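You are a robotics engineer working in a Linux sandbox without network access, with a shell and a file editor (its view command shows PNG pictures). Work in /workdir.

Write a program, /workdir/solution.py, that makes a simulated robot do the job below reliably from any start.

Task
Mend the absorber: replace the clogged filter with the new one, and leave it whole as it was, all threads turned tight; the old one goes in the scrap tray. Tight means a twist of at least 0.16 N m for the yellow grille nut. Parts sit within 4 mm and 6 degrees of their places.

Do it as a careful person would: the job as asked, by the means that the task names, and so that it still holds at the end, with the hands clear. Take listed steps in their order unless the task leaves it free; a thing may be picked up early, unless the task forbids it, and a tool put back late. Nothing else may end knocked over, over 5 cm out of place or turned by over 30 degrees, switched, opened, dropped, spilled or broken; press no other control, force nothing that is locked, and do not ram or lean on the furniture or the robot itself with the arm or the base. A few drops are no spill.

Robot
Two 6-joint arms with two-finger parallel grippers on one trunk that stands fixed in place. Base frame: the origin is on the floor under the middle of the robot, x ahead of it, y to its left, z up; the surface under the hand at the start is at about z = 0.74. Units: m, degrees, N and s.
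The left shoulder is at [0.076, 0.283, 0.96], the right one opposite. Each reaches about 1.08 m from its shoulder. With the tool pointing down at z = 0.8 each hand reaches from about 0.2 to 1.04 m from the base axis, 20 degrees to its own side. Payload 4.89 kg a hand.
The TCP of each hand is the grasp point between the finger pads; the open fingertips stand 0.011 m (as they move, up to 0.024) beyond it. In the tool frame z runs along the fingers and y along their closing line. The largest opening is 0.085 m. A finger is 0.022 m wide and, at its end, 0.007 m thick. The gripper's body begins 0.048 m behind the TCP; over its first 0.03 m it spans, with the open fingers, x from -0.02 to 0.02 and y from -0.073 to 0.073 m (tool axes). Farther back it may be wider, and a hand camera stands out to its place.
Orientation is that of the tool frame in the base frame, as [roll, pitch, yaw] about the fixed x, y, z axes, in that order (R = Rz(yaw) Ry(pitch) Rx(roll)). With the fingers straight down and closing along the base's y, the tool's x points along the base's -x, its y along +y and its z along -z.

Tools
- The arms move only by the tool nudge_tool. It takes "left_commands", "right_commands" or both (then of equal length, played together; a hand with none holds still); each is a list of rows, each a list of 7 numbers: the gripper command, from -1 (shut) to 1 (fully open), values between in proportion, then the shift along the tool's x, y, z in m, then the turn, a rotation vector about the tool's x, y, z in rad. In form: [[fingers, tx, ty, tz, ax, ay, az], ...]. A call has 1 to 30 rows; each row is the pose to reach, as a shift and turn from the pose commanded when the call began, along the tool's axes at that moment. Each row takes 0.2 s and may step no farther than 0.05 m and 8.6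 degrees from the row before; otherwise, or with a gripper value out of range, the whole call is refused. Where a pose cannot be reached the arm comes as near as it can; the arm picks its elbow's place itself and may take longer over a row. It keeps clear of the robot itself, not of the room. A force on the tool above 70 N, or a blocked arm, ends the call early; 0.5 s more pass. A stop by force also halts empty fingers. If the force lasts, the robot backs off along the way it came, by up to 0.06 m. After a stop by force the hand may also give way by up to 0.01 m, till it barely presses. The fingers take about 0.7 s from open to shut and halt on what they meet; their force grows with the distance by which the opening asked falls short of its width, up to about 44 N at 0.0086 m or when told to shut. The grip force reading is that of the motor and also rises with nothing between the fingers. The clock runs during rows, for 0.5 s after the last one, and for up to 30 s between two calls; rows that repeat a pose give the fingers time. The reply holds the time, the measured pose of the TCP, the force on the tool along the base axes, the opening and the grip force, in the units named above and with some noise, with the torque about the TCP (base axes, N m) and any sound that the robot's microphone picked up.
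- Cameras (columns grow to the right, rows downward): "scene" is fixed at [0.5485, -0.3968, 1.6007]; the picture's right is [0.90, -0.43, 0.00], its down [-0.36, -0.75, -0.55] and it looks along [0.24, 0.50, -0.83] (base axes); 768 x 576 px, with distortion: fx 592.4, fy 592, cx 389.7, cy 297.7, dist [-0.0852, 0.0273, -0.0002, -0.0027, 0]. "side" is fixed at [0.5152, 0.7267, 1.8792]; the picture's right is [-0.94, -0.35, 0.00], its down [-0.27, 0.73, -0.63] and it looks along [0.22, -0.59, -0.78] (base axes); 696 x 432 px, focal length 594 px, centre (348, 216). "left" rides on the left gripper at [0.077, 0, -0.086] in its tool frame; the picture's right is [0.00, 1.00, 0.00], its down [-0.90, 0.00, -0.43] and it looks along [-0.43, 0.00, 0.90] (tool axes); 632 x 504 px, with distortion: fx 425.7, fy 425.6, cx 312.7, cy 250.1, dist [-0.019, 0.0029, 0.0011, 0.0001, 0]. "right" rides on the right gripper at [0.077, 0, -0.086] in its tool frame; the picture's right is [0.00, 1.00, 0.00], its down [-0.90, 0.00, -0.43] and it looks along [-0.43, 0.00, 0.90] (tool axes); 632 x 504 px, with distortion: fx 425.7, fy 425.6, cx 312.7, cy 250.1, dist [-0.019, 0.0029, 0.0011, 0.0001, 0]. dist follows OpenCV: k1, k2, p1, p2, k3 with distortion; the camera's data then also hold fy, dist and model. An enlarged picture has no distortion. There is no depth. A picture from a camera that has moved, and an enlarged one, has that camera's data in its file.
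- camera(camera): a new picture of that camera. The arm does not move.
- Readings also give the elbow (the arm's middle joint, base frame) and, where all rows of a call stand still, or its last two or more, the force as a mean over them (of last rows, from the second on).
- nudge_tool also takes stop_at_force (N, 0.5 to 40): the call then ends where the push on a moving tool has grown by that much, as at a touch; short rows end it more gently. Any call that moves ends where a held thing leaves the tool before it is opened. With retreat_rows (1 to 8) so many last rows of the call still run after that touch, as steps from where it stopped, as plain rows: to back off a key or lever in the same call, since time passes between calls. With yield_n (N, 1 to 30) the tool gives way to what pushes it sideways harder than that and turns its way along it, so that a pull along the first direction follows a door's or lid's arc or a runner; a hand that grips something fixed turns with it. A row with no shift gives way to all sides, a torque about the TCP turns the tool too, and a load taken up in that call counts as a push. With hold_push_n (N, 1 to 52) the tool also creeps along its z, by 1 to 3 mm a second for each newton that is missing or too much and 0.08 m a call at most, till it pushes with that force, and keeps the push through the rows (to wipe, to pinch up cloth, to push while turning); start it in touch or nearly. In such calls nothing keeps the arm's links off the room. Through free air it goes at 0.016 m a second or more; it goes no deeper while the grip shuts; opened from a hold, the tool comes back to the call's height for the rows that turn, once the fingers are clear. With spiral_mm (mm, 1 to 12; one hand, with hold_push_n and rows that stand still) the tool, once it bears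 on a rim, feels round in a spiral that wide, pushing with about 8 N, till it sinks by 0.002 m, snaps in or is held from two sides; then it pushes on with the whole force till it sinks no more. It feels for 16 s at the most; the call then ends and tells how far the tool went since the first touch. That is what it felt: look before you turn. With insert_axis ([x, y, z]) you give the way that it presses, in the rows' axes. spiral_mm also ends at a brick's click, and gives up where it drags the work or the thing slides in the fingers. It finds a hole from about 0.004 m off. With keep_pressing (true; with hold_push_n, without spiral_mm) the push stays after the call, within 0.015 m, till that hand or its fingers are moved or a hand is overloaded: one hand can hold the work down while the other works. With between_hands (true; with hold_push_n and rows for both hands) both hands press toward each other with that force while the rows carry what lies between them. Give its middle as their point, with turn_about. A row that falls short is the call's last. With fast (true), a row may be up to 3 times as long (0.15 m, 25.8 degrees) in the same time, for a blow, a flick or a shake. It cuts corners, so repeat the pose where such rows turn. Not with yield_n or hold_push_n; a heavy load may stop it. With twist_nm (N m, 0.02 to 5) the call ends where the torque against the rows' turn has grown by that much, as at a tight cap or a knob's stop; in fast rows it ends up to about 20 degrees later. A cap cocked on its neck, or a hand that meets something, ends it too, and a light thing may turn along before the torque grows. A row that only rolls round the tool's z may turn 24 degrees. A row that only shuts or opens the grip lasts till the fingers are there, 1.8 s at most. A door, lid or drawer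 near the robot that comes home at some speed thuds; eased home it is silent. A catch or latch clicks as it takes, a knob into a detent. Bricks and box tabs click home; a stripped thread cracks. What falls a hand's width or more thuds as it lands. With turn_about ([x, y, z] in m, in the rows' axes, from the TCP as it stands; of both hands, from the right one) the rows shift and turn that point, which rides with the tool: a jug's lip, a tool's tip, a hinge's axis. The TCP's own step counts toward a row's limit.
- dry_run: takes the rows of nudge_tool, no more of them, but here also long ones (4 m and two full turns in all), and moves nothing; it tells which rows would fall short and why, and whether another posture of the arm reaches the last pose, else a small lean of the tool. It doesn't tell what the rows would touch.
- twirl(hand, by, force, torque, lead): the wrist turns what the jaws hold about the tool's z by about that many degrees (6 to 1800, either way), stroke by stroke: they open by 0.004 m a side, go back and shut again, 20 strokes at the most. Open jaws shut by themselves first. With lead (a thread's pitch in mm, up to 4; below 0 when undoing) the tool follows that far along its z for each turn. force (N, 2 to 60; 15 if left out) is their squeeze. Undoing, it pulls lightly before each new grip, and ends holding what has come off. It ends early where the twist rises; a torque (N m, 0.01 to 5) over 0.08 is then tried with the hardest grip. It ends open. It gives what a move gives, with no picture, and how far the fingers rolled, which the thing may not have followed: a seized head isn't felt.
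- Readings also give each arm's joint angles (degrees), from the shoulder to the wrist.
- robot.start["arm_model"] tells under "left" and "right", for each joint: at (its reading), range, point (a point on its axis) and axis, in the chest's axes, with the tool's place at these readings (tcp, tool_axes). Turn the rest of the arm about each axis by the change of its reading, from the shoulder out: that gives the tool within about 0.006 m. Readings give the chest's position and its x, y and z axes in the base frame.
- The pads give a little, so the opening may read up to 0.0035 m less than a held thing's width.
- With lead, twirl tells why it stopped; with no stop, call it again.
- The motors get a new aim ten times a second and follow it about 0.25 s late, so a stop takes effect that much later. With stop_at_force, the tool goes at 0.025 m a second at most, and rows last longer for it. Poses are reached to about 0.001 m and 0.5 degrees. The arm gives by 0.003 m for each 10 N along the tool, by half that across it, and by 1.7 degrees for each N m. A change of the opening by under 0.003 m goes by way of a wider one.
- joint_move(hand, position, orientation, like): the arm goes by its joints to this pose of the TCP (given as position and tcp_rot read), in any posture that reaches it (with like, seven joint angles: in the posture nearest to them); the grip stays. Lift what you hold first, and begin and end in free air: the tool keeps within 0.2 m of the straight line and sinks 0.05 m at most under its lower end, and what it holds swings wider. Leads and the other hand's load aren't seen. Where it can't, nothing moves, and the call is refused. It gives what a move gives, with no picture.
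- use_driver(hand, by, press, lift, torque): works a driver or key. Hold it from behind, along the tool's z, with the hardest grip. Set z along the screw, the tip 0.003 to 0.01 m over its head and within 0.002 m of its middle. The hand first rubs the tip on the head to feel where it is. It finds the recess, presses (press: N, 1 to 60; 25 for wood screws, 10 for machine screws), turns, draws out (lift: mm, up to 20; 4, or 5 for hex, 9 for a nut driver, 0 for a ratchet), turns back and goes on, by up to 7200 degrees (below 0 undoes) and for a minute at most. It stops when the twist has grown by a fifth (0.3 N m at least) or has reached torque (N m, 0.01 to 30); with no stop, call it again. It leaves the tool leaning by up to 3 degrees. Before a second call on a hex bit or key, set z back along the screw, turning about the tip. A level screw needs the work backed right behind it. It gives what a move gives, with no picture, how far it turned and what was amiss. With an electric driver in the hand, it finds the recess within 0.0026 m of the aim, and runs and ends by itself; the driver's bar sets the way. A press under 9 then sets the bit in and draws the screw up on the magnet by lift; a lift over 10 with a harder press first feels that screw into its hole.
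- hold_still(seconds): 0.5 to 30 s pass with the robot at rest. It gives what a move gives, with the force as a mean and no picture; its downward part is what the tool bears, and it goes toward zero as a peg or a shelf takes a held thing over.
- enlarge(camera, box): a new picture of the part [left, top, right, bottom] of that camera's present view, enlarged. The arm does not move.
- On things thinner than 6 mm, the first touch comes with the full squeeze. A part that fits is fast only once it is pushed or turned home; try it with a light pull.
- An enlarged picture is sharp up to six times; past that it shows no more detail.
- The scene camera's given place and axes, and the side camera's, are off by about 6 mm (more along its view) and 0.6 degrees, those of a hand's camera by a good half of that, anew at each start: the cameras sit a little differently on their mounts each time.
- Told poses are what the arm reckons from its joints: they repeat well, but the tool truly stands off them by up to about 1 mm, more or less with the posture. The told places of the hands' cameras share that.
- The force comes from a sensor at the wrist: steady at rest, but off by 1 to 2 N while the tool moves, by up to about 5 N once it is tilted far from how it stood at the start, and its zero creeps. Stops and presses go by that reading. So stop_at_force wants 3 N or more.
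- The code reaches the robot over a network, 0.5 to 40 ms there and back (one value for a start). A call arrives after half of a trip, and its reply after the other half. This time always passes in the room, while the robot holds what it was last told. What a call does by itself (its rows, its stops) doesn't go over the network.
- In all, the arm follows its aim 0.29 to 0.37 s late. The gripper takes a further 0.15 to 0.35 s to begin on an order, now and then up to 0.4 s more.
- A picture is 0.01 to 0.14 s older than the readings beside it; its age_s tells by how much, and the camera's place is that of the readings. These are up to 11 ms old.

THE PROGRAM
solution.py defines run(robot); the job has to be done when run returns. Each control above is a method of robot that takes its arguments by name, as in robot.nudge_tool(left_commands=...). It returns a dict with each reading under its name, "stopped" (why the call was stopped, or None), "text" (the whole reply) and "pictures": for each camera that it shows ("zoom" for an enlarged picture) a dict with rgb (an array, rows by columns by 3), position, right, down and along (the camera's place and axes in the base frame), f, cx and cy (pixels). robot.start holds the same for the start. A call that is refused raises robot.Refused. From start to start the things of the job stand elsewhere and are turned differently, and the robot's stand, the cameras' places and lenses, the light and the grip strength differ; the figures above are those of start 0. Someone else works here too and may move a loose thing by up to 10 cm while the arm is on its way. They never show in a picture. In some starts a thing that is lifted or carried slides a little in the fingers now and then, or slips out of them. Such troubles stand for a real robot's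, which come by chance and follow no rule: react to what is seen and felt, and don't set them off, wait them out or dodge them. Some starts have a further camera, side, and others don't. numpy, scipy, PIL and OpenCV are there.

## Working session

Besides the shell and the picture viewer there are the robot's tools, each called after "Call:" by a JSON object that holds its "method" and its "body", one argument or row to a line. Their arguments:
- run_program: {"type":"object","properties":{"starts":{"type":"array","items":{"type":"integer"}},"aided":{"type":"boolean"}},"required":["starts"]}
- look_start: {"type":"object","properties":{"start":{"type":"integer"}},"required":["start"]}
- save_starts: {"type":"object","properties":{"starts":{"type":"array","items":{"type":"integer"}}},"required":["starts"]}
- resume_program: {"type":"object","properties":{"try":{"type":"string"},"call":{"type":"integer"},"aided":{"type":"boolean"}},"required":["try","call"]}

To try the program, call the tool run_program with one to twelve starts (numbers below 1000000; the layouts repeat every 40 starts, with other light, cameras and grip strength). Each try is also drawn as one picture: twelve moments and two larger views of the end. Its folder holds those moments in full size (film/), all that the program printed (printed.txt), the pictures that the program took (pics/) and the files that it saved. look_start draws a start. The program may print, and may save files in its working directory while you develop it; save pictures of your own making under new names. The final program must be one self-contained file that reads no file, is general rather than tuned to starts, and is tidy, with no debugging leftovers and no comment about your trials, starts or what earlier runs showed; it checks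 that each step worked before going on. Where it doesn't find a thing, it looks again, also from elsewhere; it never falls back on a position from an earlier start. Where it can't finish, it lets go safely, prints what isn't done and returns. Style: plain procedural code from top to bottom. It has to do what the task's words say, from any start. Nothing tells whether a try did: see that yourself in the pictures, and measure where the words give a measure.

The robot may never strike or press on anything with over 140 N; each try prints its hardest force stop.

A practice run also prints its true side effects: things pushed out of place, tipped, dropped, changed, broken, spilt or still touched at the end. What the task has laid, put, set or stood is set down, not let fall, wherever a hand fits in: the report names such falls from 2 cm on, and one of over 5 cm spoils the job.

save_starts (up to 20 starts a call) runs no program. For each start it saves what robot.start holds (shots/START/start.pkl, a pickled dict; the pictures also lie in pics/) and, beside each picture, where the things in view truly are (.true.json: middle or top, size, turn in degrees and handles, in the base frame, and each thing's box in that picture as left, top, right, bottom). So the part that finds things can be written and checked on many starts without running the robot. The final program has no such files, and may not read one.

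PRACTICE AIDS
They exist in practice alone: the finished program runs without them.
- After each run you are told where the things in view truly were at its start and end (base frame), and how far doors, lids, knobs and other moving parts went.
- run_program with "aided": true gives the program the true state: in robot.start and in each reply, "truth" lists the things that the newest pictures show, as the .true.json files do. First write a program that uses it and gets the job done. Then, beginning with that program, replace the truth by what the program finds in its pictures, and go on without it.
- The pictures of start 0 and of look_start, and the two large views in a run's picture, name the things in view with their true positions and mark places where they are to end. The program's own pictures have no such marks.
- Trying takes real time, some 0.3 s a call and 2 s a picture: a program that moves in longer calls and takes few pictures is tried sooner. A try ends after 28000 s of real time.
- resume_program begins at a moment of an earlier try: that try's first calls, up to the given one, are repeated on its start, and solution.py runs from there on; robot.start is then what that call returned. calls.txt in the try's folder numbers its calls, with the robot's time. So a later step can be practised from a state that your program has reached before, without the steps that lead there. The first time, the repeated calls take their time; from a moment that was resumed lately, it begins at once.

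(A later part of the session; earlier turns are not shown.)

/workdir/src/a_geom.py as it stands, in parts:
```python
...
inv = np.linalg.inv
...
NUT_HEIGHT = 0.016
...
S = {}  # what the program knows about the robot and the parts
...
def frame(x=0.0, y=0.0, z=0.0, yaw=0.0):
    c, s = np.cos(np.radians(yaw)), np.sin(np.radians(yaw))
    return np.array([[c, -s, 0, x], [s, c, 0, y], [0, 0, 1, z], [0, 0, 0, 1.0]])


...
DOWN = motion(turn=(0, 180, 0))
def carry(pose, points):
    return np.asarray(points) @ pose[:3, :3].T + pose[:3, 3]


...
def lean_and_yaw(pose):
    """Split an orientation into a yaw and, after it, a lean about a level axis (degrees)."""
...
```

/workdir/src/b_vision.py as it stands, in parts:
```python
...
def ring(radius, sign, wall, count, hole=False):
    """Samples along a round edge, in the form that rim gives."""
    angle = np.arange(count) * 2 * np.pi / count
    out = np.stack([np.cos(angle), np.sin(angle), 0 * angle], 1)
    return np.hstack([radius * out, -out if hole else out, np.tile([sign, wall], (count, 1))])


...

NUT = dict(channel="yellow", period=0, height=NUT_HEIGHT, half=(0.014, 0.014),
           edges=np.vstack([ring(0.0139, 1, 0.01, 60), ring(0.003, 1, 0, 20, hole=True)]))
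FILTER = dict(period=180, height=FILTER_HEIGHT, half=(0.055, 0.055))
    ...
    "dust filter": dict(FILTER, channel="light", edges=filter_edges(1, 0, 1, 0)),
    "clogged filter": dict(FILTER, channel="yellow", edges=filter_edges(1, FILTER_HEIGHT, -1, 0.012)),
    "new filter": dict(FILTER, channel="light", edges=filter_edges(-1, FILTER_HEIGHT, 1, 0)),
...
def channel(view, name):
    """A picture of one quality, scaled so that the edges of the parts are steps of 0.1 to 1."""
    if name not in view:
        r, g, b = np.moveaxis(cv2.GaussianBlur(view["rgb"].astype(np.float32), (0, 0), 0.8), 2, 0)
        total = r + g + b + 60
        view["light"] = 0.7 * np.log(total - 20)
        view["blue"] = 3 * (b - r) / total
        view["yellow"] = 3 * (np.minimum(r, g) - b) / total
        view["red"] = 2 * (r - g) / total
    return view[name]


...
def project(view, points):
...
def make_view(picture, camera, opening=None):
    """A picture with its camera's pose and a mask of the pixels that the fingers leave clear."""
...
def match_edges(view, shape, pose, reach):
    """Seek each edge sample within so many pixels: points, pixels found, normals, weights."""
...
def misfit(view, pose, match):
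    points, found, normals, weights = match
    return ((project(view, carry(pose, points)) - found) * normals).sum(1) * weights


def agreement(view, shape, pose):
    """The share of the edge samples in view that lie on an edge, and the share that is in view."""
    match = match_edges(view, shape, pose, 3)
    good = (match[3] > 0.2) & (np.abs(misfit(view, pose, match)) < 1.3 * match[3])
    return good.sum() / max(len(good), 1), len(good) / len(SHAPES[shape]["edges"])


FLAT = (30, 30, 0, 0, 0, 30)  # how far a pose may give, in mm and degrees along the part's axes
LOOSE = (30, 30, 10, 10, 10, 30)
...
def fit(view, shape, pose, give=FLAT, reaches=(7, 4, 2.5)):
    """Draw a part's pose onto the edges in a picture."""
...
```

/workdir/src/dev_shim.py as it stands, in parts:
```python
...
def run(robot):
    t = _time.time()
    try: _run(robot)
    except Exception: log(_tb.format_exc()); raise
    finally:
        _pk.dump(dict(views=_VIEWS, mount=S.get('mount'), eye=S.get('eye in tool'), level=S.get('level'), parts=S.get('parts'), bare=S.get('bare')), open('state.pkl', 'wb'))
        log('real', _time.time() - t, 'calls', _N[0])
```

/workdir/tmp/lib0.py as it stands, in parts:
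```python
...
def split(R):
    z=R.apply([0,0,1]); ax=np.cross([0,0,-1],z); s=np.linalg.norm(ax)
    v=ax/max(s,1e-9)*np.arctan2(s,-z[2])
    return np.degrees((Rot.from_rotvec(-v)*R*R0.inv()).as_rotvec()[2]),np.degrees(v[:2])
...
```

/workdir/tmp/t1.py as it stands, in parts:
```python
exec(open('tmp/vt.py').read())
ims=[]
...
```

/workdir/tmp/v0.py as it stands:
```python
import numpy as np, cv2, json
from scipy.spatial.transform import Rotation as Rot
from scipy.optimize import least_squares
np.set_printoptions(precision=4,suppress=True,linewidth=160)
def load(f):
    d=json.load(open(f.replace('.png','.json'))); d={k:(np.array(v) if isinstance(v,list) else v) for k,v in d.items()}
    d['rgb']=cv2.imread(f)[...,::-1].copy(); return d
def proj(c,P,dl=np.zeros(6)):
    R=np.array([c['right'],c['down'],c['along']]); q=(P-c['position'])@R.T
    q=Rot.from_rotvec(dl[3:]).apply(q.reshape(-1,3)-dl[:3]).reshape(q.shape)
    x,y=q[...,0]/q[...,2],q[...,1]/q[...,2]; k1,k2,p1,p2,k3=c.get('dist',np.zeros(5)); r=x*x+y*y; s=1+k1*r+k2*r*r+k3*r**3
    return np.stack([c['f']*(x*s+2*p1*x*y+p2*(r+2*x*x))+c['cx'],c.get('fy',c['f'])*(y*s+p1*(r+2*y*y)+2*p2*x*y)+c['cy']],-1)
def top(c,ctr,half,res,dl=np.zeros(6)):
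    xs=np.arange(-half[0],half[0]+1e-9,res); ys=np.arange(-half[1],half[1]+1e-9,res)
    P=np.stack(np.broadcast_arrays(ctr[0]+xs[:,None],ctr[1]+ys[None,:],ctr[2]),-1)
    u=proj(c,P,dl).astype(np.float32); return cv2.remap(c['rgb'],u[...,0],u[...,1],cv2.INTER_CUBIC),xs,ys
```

```bash
cd /workdir; for s in 0 21 29 31; do echo == $s; grep -v "^   [0-9]" runs/015_start$s/log.txt | cut -c1-190; done; grep "^   [0-9]" runs/015_start21/log.txt | cut -c1-170 | head -30
```

```text
== 0
  recognise grille r 0.4 [0.8178 0.1197 0.8329] yaw 0.2 lean -0.2 0.3 [0.92 0.7 ] T[0.82, 0.12, 0.837] yaw -90.0 tilt 0 4.1s
  recognise grille r 0.05 [0.8154 0.1198 0.8336] yaw 0.2 lean -0.1 0.1 [0.93 0.67] T[0.82, 0.12, 0.837] yaw -90.0 tilt 0 0.6s
> solve_mount left
  recognise grille r 0.03 [0.8157 0.1205 0.8336] yaw 0.2 lean -0.3 0.3 [0.94 0.7 ] T[0.82, 0.12, 0.837] yaw -90.0 tilt 0 0.6s
  recognise grille r 0.03 [0.8148 0.1209 0.8345] yaw 0.2 lean -0.3 0.0 [0.88 0.64] T[0.82, 0.12, 0.837] yaw -90.0 tilt 0 0.6s
  recognise grille r 0.03 [0.8189 0.1260 0.8345] yaw 0.3 lean -0.4 -0.4 [0.85 0.62] T[0.82, 0.12, 0.837] yaw -90.0 tilt 0 0.6s
  recognise grille r 0.03 [0.8198 0.1164 0.8345] yaw 0.2 lean 0.5 0.2 [0.88 0.65] T[0.82, 0.12, 0.837] yaw -90.0 tilt 0 0.6s
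< solve_mount [0.8194 0.1212 0.8325] yaw 0.2 lean 0.0 0.0
> touch_handle
< touch_handle 0.8271999999999999
> solve_mount left
  recognise grille r 0.03 [0.8199 0.1211 0.8316] yaw 0.2 lean -0.1 0.5 [0.94 0.7 ] T[0.82, 0.12, 0.837] yaw -90.0 tilt 0 0.7s
  recognise grille r 0.03 [0.8194 0.1213 0.8325] yaw 0.2 lean -0.1 0.3 [0.88 0.64] T[0.82, 0.12, 0.837] yaw -90.0 tilt 0 0.7s
  recognise grille r 0.03 [0.8192 0.1214 0.8325] yaw 0.3 lean -0.1 -0.5 [0.84 0.62] T[0.82, 0.12, 0.837] yaw -90.0 tilt 0 1.1s
  recognise grille r 0.03 [0.8195 0.1210 0.8325] yaw 0.2 lean 0.2 0.3 [0.88 0.65] T[0.82, 0.12, 0.837] yaw -90.0 tilt 0 0.8s
< solve_mount [0.8194 0.1212 0.8312] yaw 0.2 lean 0.0 0.0
> solve_mount right
  recognise grille r 0.03 [0.8145 0.1189 0.8402] yaw 0.3 lean 0.4 0.9 [0.87 0.7 ] T[0.82, 0.12, 0.837] yaw -90.0 tilt 0 0.6s
  recognise grille r 0.03 [0.8143 0.1188 0.8416] yaw 0.3 lean 0.4 0.6 [0.84 0.61] T[0.82, 0.12, 0.837] yaw -90.0 tilt 0 0.6s
  recognise grille r 0.03 [0.8185 0.1259 0.8412] yaw 0.3 lean 0.1 0.2 [0.83 0.54] T[0.82, 0.12, 0.837] yaw -90.0 tilt 0 0.6s
  recognise grille r 0.03 [0.8209 0.1151 0.8408] yaw 0.2 lean -0.2 -0.0 [0.88 0.63] T[0.82, 0.12, 0.837] yaw -90.0 tilt 0 0.6s
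< solve_mount [0.8197 0.1204 0.8313] yaw 0.3 lean 0.0 0.0
level 0.8271999999999999 [0.8194 0.1212 0.8312] yaw 0.2 lean 0.0 0.0
mount left [1.0107 3.6705 4.9397] [0.3007 0.0888 0.0297]
mount right [-1.1925 -0.0573 11.1832] [-0.1711 -0.0277 -0.0589]
  recognise tray r 0.3 [0.7381 -0.1497 0.7742] yaw 0.4 lean 0.0 0.0 [0.88 1.  ] T[0.738, -0.15, 0.756] yaw -90.0 tilt None T[0.738, -0.15, 0.763] yaw -90.0 tilt 0 1.8s
  recognise new filter r 0.3 [0.9052 -0.0739 0.7702] yaw 0.4 lean 0.0 0.0 [0.79 1.  ] T[0.905, -0.075, 0.761] yaw -90.0 tilt 0 3.4s
  recognise tray r 0.12 [0.7375 -0.1497 0.7742] yaw 0.3 lean 0.0 0.0 [0.92 1.  ] T[0.738, -0.15, 0.756] yaw -90.0 tilt None T[0.738, -0.15, 0.763] yaw -90.0 tilt 0 0.8s
  recognise new filter r 0.12 [0.9047 -0.0748 0.7702] yaw 0.3 lean 0.0 0.0 [0.95 1.  ] T[0.905, -0.075, 0.761] yaw -90.0 tilt 0 0.7s
  recognise left nut r 0.02 [0.8225 0.1939 0.8432] yaw 6.4 lean 0.0 0.0 [0.68 1.  ] T[0.82, 0.193, 0.839] yaw -90.0 tilt 0 T[0.82, 0.047, 0.839] yaw -90.0 tilt 0 0.3s
  recognise grille r 0.02 [0.8195 0.1211 0.8320] yaw 0.1 lean -0.6 0.4 [0.93 0.56] T[0.82, 0.12, 0.837] yaw -90.0 tilt 0 0.4s
  recognise right nut r 0.02 [0.8229 0.0482 0.8432] yaw -3.8 lean 0.0 0.0 [0.62 1.  ] T[0.82, 0.193, 0.839] yaw -90.0 tilt 0 T[0.82, 0.047, 0.839] yaw -90.0 tilt 0 0.3s
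  recognise grille r 0.02 [0.8192 0.1214 0.8317] yaw 0.2 lean 0.2 0.7 [0.88 0.57] T[0.82, 0.12, 0.837] yaw -90.0 tilt 0 0.4s
real 163.77849411964417 calls 42
== 21
  recognise grille r 0.4 [0.9226 0.2137 0.8269] yaw -0.1 lean -0.4 0.8 [0.9 0.7] T[0.92, 0.22, 0.837] yaw -90.0 tilt 0 4.3s
  recognise grille r 0.05 [0.9212 0.2146 0.8297] yaw -0.2 lean -0.6 0.5 [0.93 0.7 ] T[0.92, 0.22, 0.837] yaw -90.0 tilt 0 0.6s
> solve_mount left
  recognise grille r 0.03 [0.9204 0.2147 0.8295] yaw -0.2 lean -0.5 0.6 [0.93 0.67] T[0.92, 0.22, 0.837] yaw -90.0 tilt 0 0.8s
  recognise grille r 0.03 [0.9202 0.2155 0.8301] yaw -0.1 lean -0.5 0.4 [0.92 0.65] T[0.92, 0.22, 0.837] yaw -90.0 tilt 0 0.6s
  recognise grille r 0.03 [0.9139 0.2205 0.8303] yaw -0.1 lean -0.0 0.2 [0.89 0.67] T[0.92, 0.22, 0.837] yaw -90.0 tilt 0 0.6s
  recognise grille r 0.03 [0.9252 0.2219 0.8303] yaw -0.1 lean -0.0 -0.2 [0.92 0.68] T[0.92, 0.22, 0.837] yaw -90.0 tilt 0 0.6s
< solve_mount [0.9195 0.2211 0.8305] yaw 0.0 lean 0.0 0.0
> touch_handle
< touch_handle 0.8277
> solve_mount left
  recognise grille r 0.03 [0.9197 0.2210 0.8298] yaw -0.0 lean -0.2 0.5 [0.93 0.67] T[0.92, 0.22, 0.837] yaw -90.0 tilt 0 0.6s
  recognise grille r 0.03 [0.9194 0.2212 0.8304] yaw 0.0 lean -0.1 0.3 [0.92 0.65] T[0.92, 0.22, 0.837] yaw -90.0 tilt 0 0.5s
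  recognise grille r 0.03 [0.9195 0.2212 0.8306] yaw 0.0 lean -0.1 -0.2 [0.89 0.67] T[0.92, 0.22, 0.837] yaw -90.0 tilt 0 0.6s
  recognise grille r 0.03 [0.9195 0.2211 0.8305] yaw 0.0 lean 0.0 0.1 [0.92 0.68] T[0.92, 0.22, 0.837] yaw -90.0 tilt 0 0.6s
< solve_mount [0.9195 0.2211 0.8317] yaw 0.0 lean 0.0 0.0
> solve_mount right
  recognise grille r 0.03 [0.9230 0.2245 0.8276] yaw 0.2 lean 0.2 -0.0 [0.9  0.68] T[0.92, 0.22, 0.837] yaw -90.0 tilt 0 0.8s
  recognise grille r 0.03 [0.9224 0.2248 0.8285] yaw 0.3 lean 0.4 -0.0 [0.81 0.38] T[0.92, 0.22, 0.837] yaw -90.0 tilt 0 1.2s
  recognise grille r 0.03 None  T[0.92, 0.22, 0.837] yaw -90.0 tilt 0 1.2s
  recognise grille r 0.03 None  T[0.92, 0.22, 0.837] yaw -90.0 tilt 0 1.2s
< solve_mount [0.9196 0.2213 0.8317] yaw 0.0 lean 0.0 0.0
level 0.8277 [0.9195 0.2211 0.8317] yaw 0.0 lean 0.0 0.0
mount left [ 4.2381 -0.5571 -1.8432] [-0.0251  0.3766  0.0269]
mount right [-1.4699 -1.8225 -2.8525] [-0.0414  0.0526  0.0686]
  recognise tray r 0.3 [0.8381 -0.0495 0.7747] yaw 0.0 lean 0.0 0.0 [0.69 1.  ] T[0.838, -0.05, 0.756] yaw -90.0 tilt None T[0.838, -0.05, 0.763] yaw -90.0 tilt 0 3.0s
  recognise new filter r 0.3 [1.0049 0.0255 0.7707] yaw 0.1 lean 0.0 0.0 [0.78 1.  ] T[1.005, 0.025, 0.761] yaw -90.0 tilt 0 3.1s
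  recognise tray r 0.12 [0.8365 -0.0488 0.7747] yaw -0.1 lean 0.0 0.0 [0.77 1.  ] T[0.838, -0.05, 0.756] yaw -90.0 tilt None T[0.838, -0.05, 0.763] yaw -90.0 tilt 0 0.8s
  recognise new filter r 0.12 [1.0040 0.0259 0.7707] yaw 0.3 lean 0.0 0.0 [0.99 0.78] T[1.005, 0.025, 0.761] yaw -90.0 tilt 0 0.7s
  recognise left nut r 0.02 [0.9201 0.2936 0.8477] yaw -0.0 lean 0.0 0.0 [0.72 1.  ] T[0.92, 0.293, 0.839] yaw -90.0 tilt 0 T[0.92, 0.147, 0.839] yaw -90.0 tilt 0 0.1s
  recognise grille r 0.02 [0.9197 0.2207 0.8321] yaw -0.1 lean -0.3 0.6 [0.95 0.55] T[0.92, 0.22, 0.837] yaw -90.0 tilt 0 0.5s
  recognise right nut r 0.02 [0.9200 0.1482 0.8477] yaw 11.3 lean 0.0 0.0 [0.76 1.  ] T[0.92, 0.293, 0.839] yaw -90.0 tilt 0 T[0.92, 0.147, 0.839] yaw -90.0 tilt 0 0.1s
  recognise grille r 0.02 [0.9197 0.2212 0.8316] yaw 0.0 lean 0.1 0.4 [0.9  0.61] T[0.92, 0.22, 0.837] yaw -90.0 tilt 0 0.5s
real 164.93085885047913 calls 42
== 29
  recognise grille r 0.4 [0.8666 0.0709 0.8244] yaw -0.4 lean -0.5 1.7 [0.92 0.7 ] T[0.87, 0.07, 0.837] yaw -90.0 tilt 0 4.4s
  recognise grille r 0.05 [0.8657 0.0716 0.8287] yaw -0.1 lean -0.1 1.0 [0.92 0.67] T[0.87, 0.07, 0.837] yaw -90.0 tilt 0 0.7s
> solve_mount left
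  recognise grille r 0.03 [0.8661 0.0722 0.8283] yaw -0.1 lean -0.0 1.1 [0.93 0.7 ] T[0.87, 0.07, 0.837] yaw -90.0 tilt 0 0.6s
  recognise grille r 0.03 [0.8663 0.0724 0.8299] yaw -0.1 lean 0.1 0.8 [0.91 0.68] T[0.87, 0.07, 0.837] yaw -90.0 tilt 0 0.6s
  recognise grille r 0.03 [0.8707 0.0723 0.8303] yaw -0.1 lean 0.2 -0.4 [0.83 0.63] T[0.87, 0.07, 0.837] yaw -90.0 tilt 0 0.6s
  recognise grille r 0.03 [0.8661 0.0677 0.8302] yaw -0.1 lean -0.2 0.6 [0.84 0.63] T[0.87, 0.07, 0.837] yaw -90.0 tilt 0 0.8s
< solve_mount [0.8684 0.0700 0.8299] yaw -0.1 lean 0.0 0.0
> touch_handle
< touch_handle 0.8271
> solve_mount left
  recognise grille r 0.03 [0.8688 0.0697 0.8283] yaw -0.1 lean -0.1 0.7 [0.93 0.7 ] T[0.87, 0.07, 0.837] yaw -90.0 tilt 0 1.0s
  recognise grille r 0.03 [0.8685 0.0700 0.8298] yaw -0.1 lean 0.0 0.5 [0.91 0.68] T[0.87, 0.07, 0.837] yaw -90.0 tilt 0 0.9s
  recognise grille r 0.03 [0.8683 0.0702 0.8302] yaw -0.1 lean -0.1 -0.4 [0.83 0.63] T[0.87, 0.07, 0.837] yaw -90.0 tilt 0 0.6s
  recognise grille r 0.03 [0.8685 0.0698 0.8300] yaw -0.1 lean 0.1 0.6 [0.84 0.63] T[0.87, 0.07, 0.837] yaw -90.0 tilt 0 0.6s
< solve_mount [0.8684 0.0700 0.8311] yaw -0.1 lean 0.0 0.0
> solve_mount right
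  recognise grille r 0.03 [0.8685 0.0689 0.8212] yaw -0.1 lean 0.1 1.1 [0.86 0.7 ] T[0.87, 0.07, 0.837] yaw -90.0 tilt 0 0.8s
  recognise grille r 0.03 [0.8686 0.0692 0.8231] yaw -0.2 lean -0.0 1.1 [0.89 0.61] T[0.87, 0.07, 0.837] yaw -90.0 tilt 0 0.6s
  recognise grille r 0.03 [0.8696 0.0705 0.8228] yaw -0.3 lean -0.0 0.5 [0.92 0.55] T[0.87, 0.07, 0.837] yaw -90.0 tilt 0 0.6s
  recognise grille r 0.03 [0.8694 0.0684 0.8230] yaw -0.2 lean -0.4 0.0 [0.89 0.63] T[0.87, 0.07, 0.837] yaw -90.0 tilt 0 0.6s
< solve_mount [0.8694 0.0696 0.8310] yaw -0.1 lean 0.0 0.0
level 0.8271 [0.8684 0.0700 0.8311] yaw -0.1 lean 0.0 0.0
mount left [-1.9346  1.7583  0.1343] [-0.3175  0.0468 -0.0057]
mount right [-0.7227  2.8355 -7.0375] [-0.3731  0.1131 -0.0984]
  recognise tray r 0.3 [0.7868 -0.2008 0.7741] yaw -0.1 lean 0.0 0.0 [0.94 1.  ] T[0.788, -0.2, 0.756] yaw -90.0 tilt None T[0.788, -0.2, 0.763] yaw -90.0 tilt 0 2.9s
  recognise new filter r 0.3 [0.9469 -0.1470 0.7701] yaw 83.2 lean 0.0 0.0 [0.84 1.  ] T[0.948, -0.146, 0.761] yaw -7.0 tilt 0 3.8s
  recognise tray r 0.12 [0.7868 -0.2008 0.7741] yaw -0.1 lean 0.0 0.0 [0.94 1.  ] T[0.788, -0.2, 0.756] yaw -90.0 tilt None T[0.788, -0.2, 0.763] yaw -90.0 tilt 0 0.8s
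  recognise new filter r 0.12 [0.9469 -0.1467 0.7701] yaw 83.0 lean 0.0 0.0 [0.94 1.  ] T[0.948, -0.146, 0.761] yaw -7.0 tilt 0 0.7s
  recognise left nut r 0.02 [0.8718 0.1423 0.8431] yaw -4.1 lean 0.0 0.0 [0.65 1.  ] T[0.87, 0.143, 0.839] yaw -90.0 tilt 0 T[0.87, -0.003, 0.839] yaw -90.0 tilt 0 0.3s
  recognise grille r 0.02 [0.8684 0.0696 0.8314] yaw -0.2 lean -0.4 1.0 [0.92 0.57] T[0.87, 0.07, 0.837] yaw -90.0 tilt 0 0.4s
  recognise right nut r 0.02 [0.8694 -0.0029 0.8471] yaw 0.0 lean 0.0 0.0 [0.59 1.  ] T[0.87, 0.143, 0.839] yaw -90.0 tilt 0 T[0.87, -0.003, 0.839] yaw -90.0 tilt 0 0.4s
  recognise grille r 0.02 [0.8690 0.0700 0.8311] yaw -0.0 lean 0.3 0.7 [0.85 0.59] T[0.87, 0.07, 0.837] yaw -90.0 tilt 0 0.5s
real 164.30848145484924 calls 42
== 31
  recognise grille r 0.4 [0.8709 0.1186 0.8260] yaw -0.3 lean 0.0 0.6 [0.93 0.7 ] T[0.87, 0.12, 0.837] yaw -90.0 tilt 0 5.0s
  recognise grille r 0.05 [0.8690 0.1194 0.8276] yaw -0.2 lean -0.0 0.2 [0.94 0.67] T[0.87, 0.12, 0.837] yaw -90.0 tilt 0 0.7s
> solve_mount left
  recognise grille r 0.03 [0.8692 0.1195 0.8277] yaw -0.3 lean -0.1 0.3 [0.93 0.7 ] T[0.87, 0.12, 0.837] yaw -90.0 tilt 0 0.6s
  recognise grille r 0.03 [0.8685 0.1196 0.8284] yaw -0.2 lean -0.1 0.1 [0.91 0.63] T[0.87, 0.12, 0.837] yaw -90.0 tilt 0 0.6s
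  recognise grille r 0.03 [0.8696 0.1189 0.8288] yaw -0.2 lean -0.4 -0.1 [0.91 0.65] T[0.87, 0.12, 0.837] yaw -90.0 tilt 0 0.6s
  recognise grille r 0.03 [0.8680 0.1185 0.8286] yaw -0.2 lean 0.4 0.4 [0.89 0.65] T[0.87, 0.12, 0.837] yaw -90.0 tilt 0 0.8s
< solve_mount [0.8687 0.1187 0.8281] yaw -0.3 lean 0.0 0.0
> touch_handle
< touch_handle 0.8279
> solve_mount left
  recognise grille r 0.03 [0.8690 0.1186 0.8272] yaw -0.3 lean -0.1 0.5 [0.93 0.7 ] T[0.87, 0.12, 0.837] yaw -90.0 tilt 0 0.6s
  recognise grille r 0.03 [0.8686 0.1187 0.8279] yaw -0.2 lean -0.1 0.2 [0.91 0.63] T[0.87, 0.12, 0.837] yaw -90.0 tilt 0 0.6s
  recognise grille r 0.03 [0.8687 0.1188 0.8283] yaw -0.2 lean -0.3 -0.1 [0.91 0.65] T[0.87, 0.12, 0.837] yaw -90.0 tilt 0 0.8s
  recognise grille r 0.03 [0.8689 0.1186 0.8280] yaw -0.2 lean 0.2 0.4 [0.89 0.65] T[0.87, 0.12, 0.837] yaw -90.0 tilt 0 0.9s
< solve_mount [0.8687 0.1187 0.8319] yaw -0.3 lean 0.0 0.0
> solve_mount right
  recognise grille r 0.03 [0.8732 0.1188 0.8306] yaw 0.1 lean 0.4 0.8 [0.89 0.7 ] T[0.87, 0.12, 0.837] yaw -90.0 tilt 0 0.6s
  recognise grille r 0.03 [0.8727 0.1182 0.8320] yaw 0.2 lean 0.4 0.5 [0.86 0.59] T[0.87, 0.12, 0.837] yaw -90.0 tilt 0 0.6s
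  recognise grille r 0.03 [0.8699 0.1165 0.8316] yaw 0.0 lean -0.2 0.2 [0.9  0.46] T[0.87, 0.12, 0.837] yaw -90.0 tilt 0 1.2s
  recognise grille r 0.03 [0.8707 0.1212 0.8311] yaw -0.1 lean 0.1 0.1 [0.91 0.51] T[0.87, 0.12, 0.837] yaw -90.0 tilt 0 0.8s
< solve_mount [0.8702 0.1188 0.8319] yaw -0.1 lean 0.0 0.0
level 0.8279 [0.8687 0.1187 0.8319] yaw -0.3 lean 0.0 0.0
mount left [-0.764   2.1812 -2.7449] [ 0.1446 -0.0294 -0.0023]
mount right [ 1.8435 -1.5635 -1.1134] [ 0.0274 -0.1187 -0.017 ]
  recognise tray r 0.3 [0.7875 -0.1516 0.7749] yaw -0.1 lean 0.0 0.0 [0.92 1.  ] T[0.788, -0.15, 0.756] yaw -90.0 tilt None T[0.788, -0.15, 0.763] yaw -90.0 tilt 0 2.4s
  recognise new filter r 0.3 [0.9403 -0.1577 0.7709] yaw 90.3 lean 0.0 0.0 [0.88 1.  ] T[0.941, -0.156, 0.761] yaw 0.0 tilt 0 5.0s
  recognise tray r 0.12 [0.7872 -0.1516 0.7749] yaw 0.0 lean 0.0 0.0 [0.94 1.  ] T[0.788, -0.15, 0.756] yaw -90.0 tilt None T[0.788, -0.15, 0.763] yaw -90.0 tilt 0 0.8s
  recognise new filter r 0.12 [0.9403 -0.1577 0.7709] yaw 90.3 lean 0.0 0.0 [0.98 1.  ] T[0.941, -0.156, 0.761] yaw 0.0 tilt 0 0.7s
  recognise left nut r 0.02 [0.8691 0.1915 0.8479] yaw -0.0 lean 0.0 0.0 [0.66 1.  ] T[0.87, 0.193, 0.839] yaw -90.0 tilt 0 T[0.87, 0.047, 0.839] yaw -90.0 tilt 0 0.3s
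  recognise grille r 0.02 [0.8683 0.1187 0.8324] yaw -0.4 lean -0.3 0.5 [0.95 0.58] T[0.87, 0.12, 0.837] yaw -90.0 tilt 0 0.4s
  recognise right nut r 0.02 [0.8689 0.0460 0.8479] yaw 0.0 lean 0.0 0.0 [0.7 1. ] T[0.87, 0.193, 0.839] yaw -90.0 tilt 0 T[0.87, 0.047, 0.839] yaw -90.0 tilt 0 0.3s
  recognise grille r 0.02 [0.8690 0.1187 0.8321] yaw -0.2 lean 0.2 0.7 [0.92 0.58] T[0.87, 0.12, 0.837] yaw -90.0 tilt 0 0.4s
real 163.67885661125183 calls 42
   1 t3 r n10 [0.5006 -0.4499 1.0498] yaw -0.1 lean 0.1 -0.1 F[-0.4, 0.1, 0.6] Tz0.0 w0.0852 q6 -22  
   2 t6 l n9 [0.7200 0.1515 1.1521] yaw -0.1 lean 0.0 -0.0 F[-0.1, -0.1, -0.4] Tz-0.03 w0.0852 q6 11  
   3 picture left
   4 t12 l n7 [0.8871 0.2220 1.0270] yaw -0.1 lean 0.0 -0.0 F[0.0, 0.2, 0.4] Tz-0.01 w0.0852 q6 4  
   5 picture left
   6 t14 l n2 [0.8875 0.2226 1.0298] yaw -4.3 lean 0.0 -0.0 F[0.3, -0.3, 0.1] Tz0.0 w0.0852 q6 0  
   7 picture left
   8 t16 l n4 [0.9198 0.2149 0.9296] yaw -4.8 lean 0.0 -0.0 F[0.2, -0.1, 0.3] Tz-0.03 w0.0852 q6 -0  
   9 picture left
   10 t19 l n13 [0.9199 0.2149 0.9299] yaw -94.7 lean -0.1 0.1 F[0.1, -0.5, 0.4] Tz-0.01 w0.0852 q6 -90  
   11 picture left
   12 t24 l n22 [0.9199 0.2150 0.9291] yaw 77.5 lean 0.2 0.1 F[-0.1, -0.1, -0.3] Tz-0.01 w0.0852 q6 82  
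   13 t25 l n2 [0.9198 0.2150 0.9299] yaw 85.3 lean -0.2 -0.4 F[-0.1, -0.1, 0.4] Tz-0.04 w0.0852 q6 90  
   14 picture left
   15 t31 l n15 [0.9195 0.2209 0.8851] yaw -4.4 lean 0.2 0.2 F[0.1, -0.4, 0.6] Tz-0.01 w0.0000 q6 0  
   16 t32 l n3 [0.9195 0.2210 0.8850] yaw -4.4 lean 0.2 0.2 F[0.1, -0.13, 0.46] Tz-0.02 w0.0000 q6 0  
   17 t35 l n14 [0.9193 0.2209 0.8709] yaw -4.4 lean 0.2 0.2 F[-0.1, 0.0, 0.9] Tz-0.01 w0.0000 q6 0 {'stop_at_force': 4} STOP stopped in row 10 (left hand): the force on 
   18 t36 l n3 [0.9193 0.2209 0.8709] yaw -4.4 lean 0.2 0.2 F[0.0, 0.17, 2.29] Tz-0.02 w0.0000 q6 0  
   19 t38 l n3 [0.9196 0.2212 0.9090] yaw -4.3 lean -0.2 -0.1 F[0.3, 0.0, -0.1] Tz-0.01 w0.0000 q6 -0  
   20 t44 l n16 [0.4993 0.4493 1.0496] yaw 0.1 lean 0.1 0.0 F[0.3, 0.0, -0.4] Tz-0.01 w0.0000 q6 -21  
   21 t48 r n16 [0.7409 0.0877 1.0317] yaw 29.3 lean -0.1 -0.0 F[0.0, -0.4, 0.7] Tz0.0 w0.0852 q6 -2  
   22 picture right
   23 t49 r n4 [0.7676 0.1082 0.9321] yaw 29.8 lean -0.1 -0.0 F[0.3, -0.5, 0.4] Tz0.0 w0.0852 q6 -2  
   24 picture right
   25 t52 r n13 [0.7684 0.1076 0.9315] yaw -60.4 lean 0.1 -0.3 F[0.3, -0.5, 0.6] Tz0.01 w0.0852 q6 88  
   26 picture right
   27 t58 r n22 [0.7683 0.1084 0.9318] yaw 111.6 lean -0.0 0.6 F[-0.4, 0.0, 0.6] Tz0.01 w0.0852 q6 -84  
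   28 t59 r n2 [0.7683 0.1082 0.9321] yaw 119.4 lean -0.1 -0.2 F[0.3, -0.2, 0.5] Tz0.0 w0.0852 q6 -91  
   29 picture right
   30 t67 r n16 [0.7913 -0.0066 1.0522] yaw 0.1 lean 0.1 -0.4 F[-0.3, 0.6, 0.4] Tz-0.02 w0.0852 q6 20  
```

```bash
cd /workdir; cat > tmp/vt.py <<'EOF'
import sys,json,time,glob,pickle; sys.path.insert(0,'tmp')
import v0
for _f in sorted(glob.glob('src/[a-f]_*.py')): exec(open(_f).read())
np.set_printoptions(precision=4,suppress=True,linewidth=170)
RUN={}
def use(run):
    d=pickle.load(open(glob.glob('runs/%s*/state.pkl'%run)[0] if not run.startswith('runs') else run+'/state.pkl','rb')); RUN.clear(); RUN.update(d); RUN['dir']=glob.glob('runs/%s'%run)[0]
    S.update(mount=d['mount'],level=d['level'],parts={},held={}); S['eye in tool']=d['eye']; S['shoulder']={'left':np.array([0.06,0.42,0.96]),'right':np.array([0.06,-0.42,0.96])}
    RUN['by']={v['n']:v for v in d['views']}
    return sorted(RUN['by'])
def V(n):
    i=RUN['by'][n]; f=glob.glob(RUN['dir']+'/pics/%03d_%s.png'%(n,i['hand']))[0]
    v=make_view(v0.load(f),i['hand'],i['opening']); v['info']=i; return v
def draw(v,items=(),z=1,crop=None):
    im=v['rgb'].copy(); im[v['clear']<0.5]=(im[v['clear']<0.5]*0.8+[0,30,0]).astype(np.uint8)
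    im=cv2.resize(im,None,fx=z,fy=z,interpolation=cv2.INTER_CUBIC)
    for shape,pose in items:
        if pose is None: continue
        m=match_edges(v,shape,pose,3); good=(m[3]>0.2)&(np.abs(misfit(v,pose,m))<1.3*m[3])
        if len(good)==0: continue
        for p,g in zip(project(v,carry(pose,m[0])),good): cv2.circle(im,tuple(((p+.5)*z*16-8).round().astype(int)),20,(0,255,0) if g else (255,0,255),-1,cv2.LINE_AA,4)
    if crop:
        c=(project(v,items[0][1][:3,3])*z).astype(int); a,b=crop*z,int(crop*z*504/632); im=np.pad(im,((b,b),(a,a),(0,0)))[c[1]:c[1]+2*b,c[0]:c[0]+2*a]
    return im
def sheet(ims,cols,out='tmp/m.jpg',w=632):
    ims=[cv2.resize(a,(w,int(w*504/632)),interpolation=cv2.INTER_AREA) for a in ims]
    while len(ims)%cols: ims.append(0*ims[0])
    cv2.imwrite(out,np.vstack([np.hstack(ims[i:i+cols]) for i in range(0,len(ims),cols)])[...,::-1])
def P(T):
    if T is None: return 'None'
    l,y=lean_and_yaw(T); return '[%.4f %.4f %.4f] yaw %.2f lean %.2f %.2f'%(*T[:3,3],y,*l[:2])
EOF
cat > tmp/t2.py <<'EOF'
exec(open('tmp/vt.py').read())
ims=[]
for r in ('015_start0','015_start29','015_start31'):
    ns=use(r); v=V(ns[-1]); H=RUN['parts']['housing']
    p=fit(v,'left nut',H@frame(0,-0.073,0.02)); print(P(p),P(H),agreement(v,'left nut',p))
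    ims.append(draw(v,[('left nut',p)],5,60))
    y=channel(v,'yellow'); v2=dict(v,rgb=np.repeat(np.clip(y*128+100,0,255).astype(np.uint8)[...,None],3,2)); ims.append(draw(v2,[('left nut',p)],5,60))
sheet(ims[::2]+ims[1::2],3,w=500)
EOF
python3 tmp/t2.py
```

```text
Traceback (most recent call last):
  File "/workdir/tmp/t2.py", line 4, in <module>
    ns=use(r); v=V(ns[-1]); H=RUN['parts']['housing']
                 ~^^^^^^^^
  File "<string>", line 12, in V
IndexError: list index out of range
```

View /workdir/tmp/m.jpg

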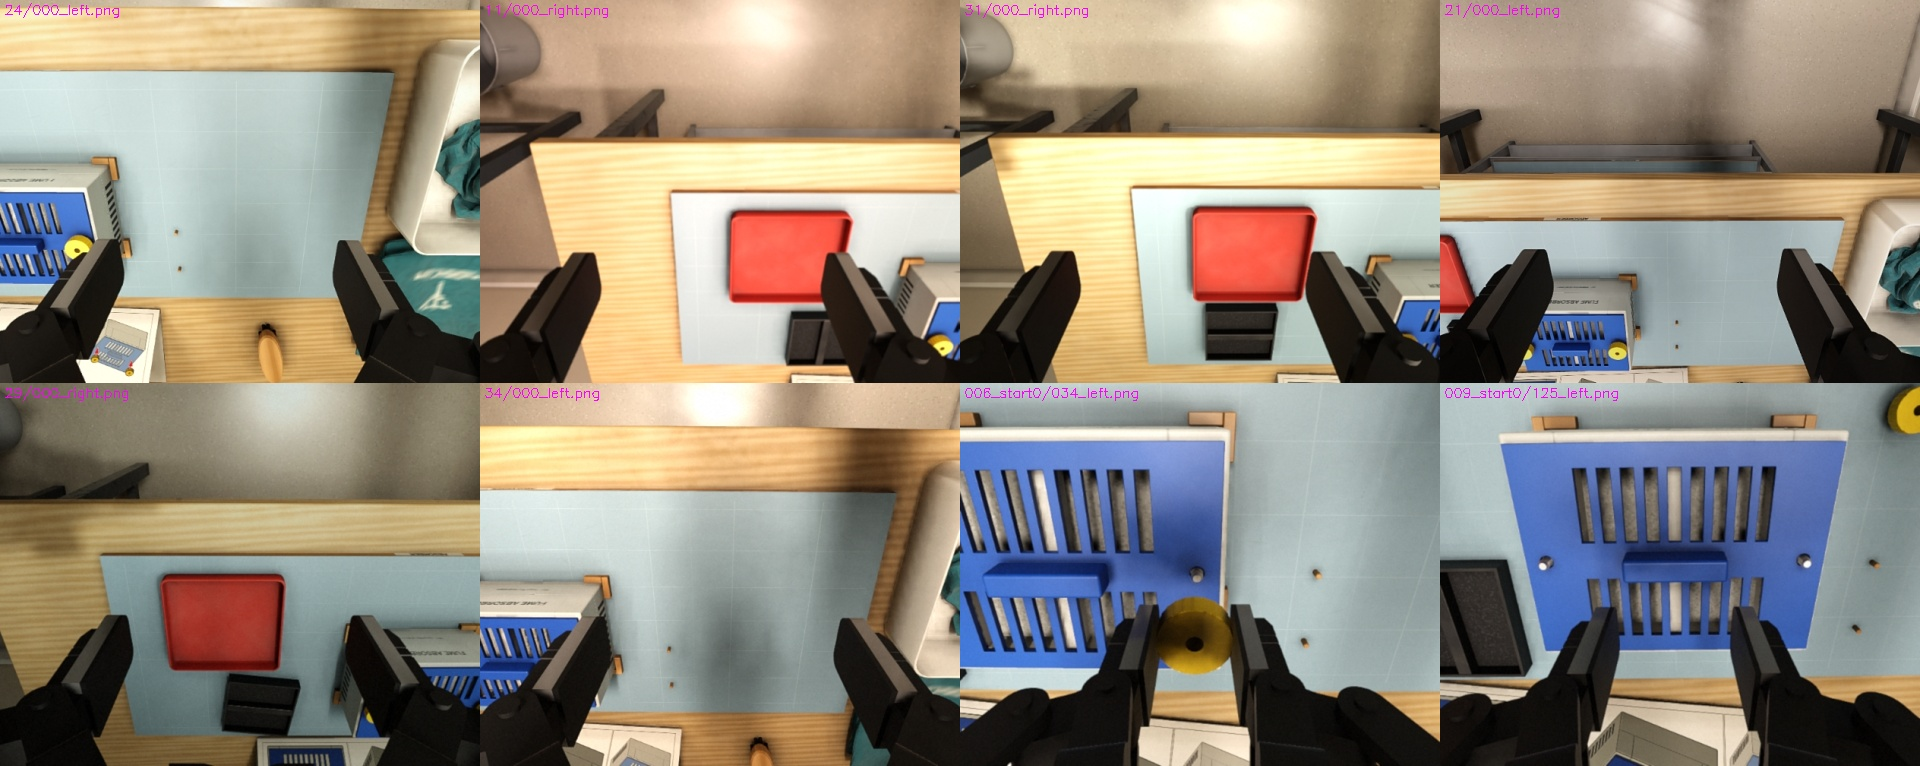

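```bash
cd /workdir; ls runs/015_start0/pics | grep png | tr '\n' ' '; grep picture runs/015_start0/log.txt | awk '{print $1}' | tr '\n' ' '; head -5 runs/015_start0/calls.txt
```

```text
000_left.png 000_right.png 000_scene.png 000_side.png 003_left.png 006_left.png 008_left.png 010_left.png 013_left.png 017_left.png 028_right.png 031_right.png 033_right.png 037_right.png 040_right.png 043_right.png 045_right.png 049_left.png 051_left.png 054_left.png 3 5 7 9 11 14 22 24 26 29 31 33 35 38 40 42 1 2.3 s nudge_tool
2 4.5 s nudge_tool
3 4.6 s camera
4 9.5 s nudge_tool
5 9.5 s camera
```

```bash
cd /workdir; python3 - <<'EOF'
s=open('tmp/vt.py').read()
s=s.replace("f=glob.glob(RUN['dir']+'/pics/%03d_%s.png'%(n,i['hand']))[0]","fs=sorted([f for f in glob.glob(RUN['dir']+'/pics/*.png') if not f.split('/')[-1].startswith('000')],key=lambda f:int(f.split('/')[-1].split('_')[0])); f=fs[sorted(RUN['by']).index(n)]")
open('tmp/vt.py','w').write(s)
EOF
python3 tmp/t2.py && echo ok
```

```text
[0.8202 0.0484 0.8472] yaw 0.20 lean 0.00 0.00 [0.8194 0.1212 0.8272] yaw 0.18 lean 0.00 0.00 (np.float64(0.55), 1.0)
[0.8694 -0.0029 0.8471] yaw -0.11 lean 0.00 0.00 [0.8684 0.0700 0.8271] yaw -0.11 lean 0.00 0.00 (np.float64(0.5625), 1.0)
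[0.8689 0.0460 0.8479] yaw -0.25 lean 0.00 0.00 [0.8687 0.1187 0.8279] yaw -0.27 lean 0.00 0.00 (np.float64(0.7), 1.0)
ok
```

View /workdir/tmp/m.jpg

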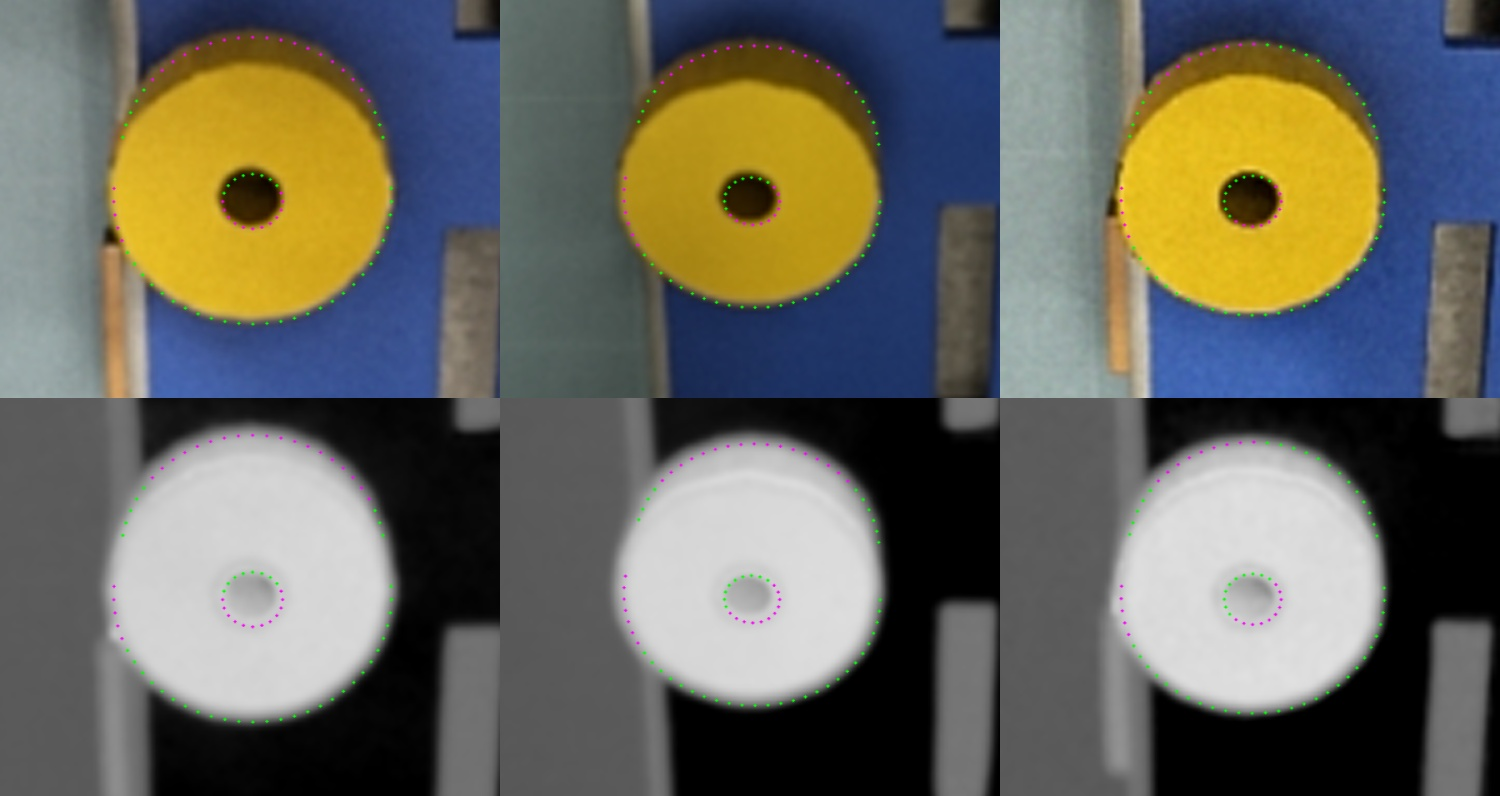

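```bash
cd /workdir; python3 - <<'EOF'
s=open('src/b_vision.py').read()
s=s.replace('''NUT = dict(channel="yellow", period=0, height=NUT_HEIGHT, half=(0.014, 0.014),
           edges=np.vstack([ring(0.0139, 1, 0.01, 60), ring(0.003, 1, 0, 20, hole=True)]))''','''NUT = dict(channel="yellow", period=0, height=NUT_HEIGHT, half=(0.014, 0.014),
           edges=np.vstack([ring(0.0139, 1, 0, 40), ring(0.0139, 1, 0.0105, 40), ring(0.003, 1, 0, 20, hole=True)]))''')
s=s.replace('dict(FILTER, channel="yellow"','dict(FILTER, channel="brown"')
s=s.replace('''        view["yellow"] = 3 * (np.minimum(r, g) - b) / total
''','''        view["brown"] = 3 * (np.minimum(r, g) - b) / total
        view["yellow"] = np.maximum(np.minimum(r, g) - b, 0) / 150
''')
open('src/b_vision.py','w').write(s)
EOF
cat > tmp/t2.py <<'EOF'
exec(open('tmp/vt.py').read())
ims=[]
for r in ('015_start0','015_start29','015_start31','015_start21'):
    ns=use(r); H=RUN['parts']['housing']
    for n,y in ((-1,-0.073),(-2,0.073)):
        v=V(ns[n]); p=fit(v,'left nut',H@frame(0.002,y+0.001,0.02)); q=fit(v,'left nut',p,LOOSE); print(P(inv(H@frame(0,y,0.02))@p),np.round(agreement(v,'left nut',p),2),P(inv(H@frame(0,y,0.02))@q))
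ns=use('015_start0')
def old(f,w): return make_view(v0.load('runs/'+f),f.split('_')[-1][:-4],w)
for f,w,s,p,give in [('006_start0/pics/034_left.png',0.0275,'left nut',None,LOOSE),('009_start0/pics/123_left.png',0.0428,'left nut',(0.74,0.28,0.768),FLAT),
  ('006_start0/pics/034_left.png',0.0275,'stud',(0.8195,0.194,0.8395),FLAT),
  ('009_start0/pics/145_left.png',0.085,'dust filter',(0.82,0.12,0.826),FLAT),('010_start0/pics/174_left.png',0.085,'dust filter',(0.695,0.42,0.77),FLAT),
  ('010_start0/pics/177_left.png',0.085,'clogged filter',(0.82,0.12,0.808),FLAT),('010_start0/pics/197_left.png',0.085,'clogged filter',(0.738,-0.15,0.774),FLAT),
  ('010_start0/pics/189_left.png',0.012,'clogged filter',None,LOOSE),('009_start0/pics/163_left.png',0.012,'dust filter',None,LOOSE),
  ('010_start0/pics/220_right.png',0.012,'new filter',None,LOOSE),('009_start0/pics/134_left.png',0.0128,'grille',None,LOOSE),('010_start0/pics/199_left.png',0.085,'housing',(0.82,0.12,0.827),FLAT)]:
    v=old(f,w); Hd=v['tool']@DOWN
    if p is None:
        g=Hd@frame(z={'left nut':-0.0095,'grille':-0.026}.get(s,-0.0135),yaw=90*(s=='grille'))
    else: g=frame(*p)
    q=fit(v,s,g,give,(12,7,4,2.5)); print(s,P(q if p else inv(Hd)@q),np.round(agreement(v,s,q),2))
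    ims.append(draw(v,[(s,q)],3,80) if 'nut' in s or s=='stud' else draw(v,[(s,q)]))
sheet(ims,4,w=490)
EOF
python3 tmp/t2.py
```

```text
[-0.0000 -0.0001 0.0000] yaw -0.26 lean 0.00 0.00 [0.98 1.  ] [0.0003 -0.0000 -0.0010] yaw 2.30 lean -0.91 -1.79
[0.0003 0.0001 0.0000] yaw -4.16 lean 0.00 0.00 [0.96 1.  ] [0.0004 0.0001 -0.0005] yaw -1.99 lean 0.09 -2.45
[0.0005 -0.0002 0.0000] yaw -3.00 lean 0.00 0.00 [0.99 1.  ] [0.0017 -0.0004 -0.0020] yaw -2.42 lean -0.47 -1.82
[0.0002 -0.0002 0.0000] yaw 5.11 lean 0.00 0.00 [0.96 1.  ] [0.0002 -0.0002 -0.0005] yaw 9.87 lean -0.33 -2.73
[0.0003 -0.0001 0.0000] yaw -3.68 lean 0.00 0.00 [0.98 1.  ] [0.0010 -0.0001 -0.0017] yaw -1.70 lean -0.71 -1.78
[-0.0004 0.0002 0.0000] yaw 2.82 lean 0.00 0.00 [0.98 1.  ] [-0.0000 0.0002 -0.0010] yaw 2.68 lean 0.89 -2.42
[0.0001 -0.0002 0.0000] yaw -2.34 lean 0.00 0.00 [0.98 1.  ] [0.0011 -0.0003 -0.0019] yaw -0.03 lean -0.98 -1.37
[0.0002 -0.0003 0.0000] yaw 1.15 lean 0.00 0.00 [0.99 1.  ] [0.0007 -0.0003 -0.0013] yaw 1.45 lean 0.40 -2.08
left nut [0.0018 0.0004 -0.0145] yaw 4.04 lean 0.66 -2.73 [0.84 0.76]
left nut [0.7400 0.2812 0.7680] yaw 1.56 lean 0.00 0.00 [0.99 1.  ]
stud [0.8176 0.1941 0.8395] yaw 9.87 lean 0.00 0.00 [1.   0.53]
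dust filter [0.8185 0.1204 0.8260] yaw 0.31 lean 0.00 0.00 [0.52 1.  ]
dust filter [0.6936 0.4209 0.7700] yaw 0.22 lean 0.00 0.00 [0.66 1.  ]
clogged filter [0.8208 0.1210 0.8080] yaw 0.31 lean 0.00 0.00 [0.67 1.  ]
clogged filter [0.7389 -0.1493 0.7740] yaw 0.17 lean 0.00 0.00 [0.58 1.  ]
clogged filter [-0.0016 0.0009 -0.0129] yaw 0.18 lean -0.96 -0.35 [0.72 0.57]
dust filter [-0.0020 0.0004 -0.0119] yaw 0.19 lean -0.10 -0.67 [0.8  0.55]
new filter [0.0000 0.0005 -0.0116] yaw -0.07 lean -0.69 -3.66 [0.26 0.54]
grille [-0.0017 0.0004 -0.0257] yaw 90.28 lean 0.11 0.29 [0.86 0.32]
housing [0.8209 0.1216 0.8270] yaw 0.29 lean 0.00 0.00 [0.75 1.  ]
```

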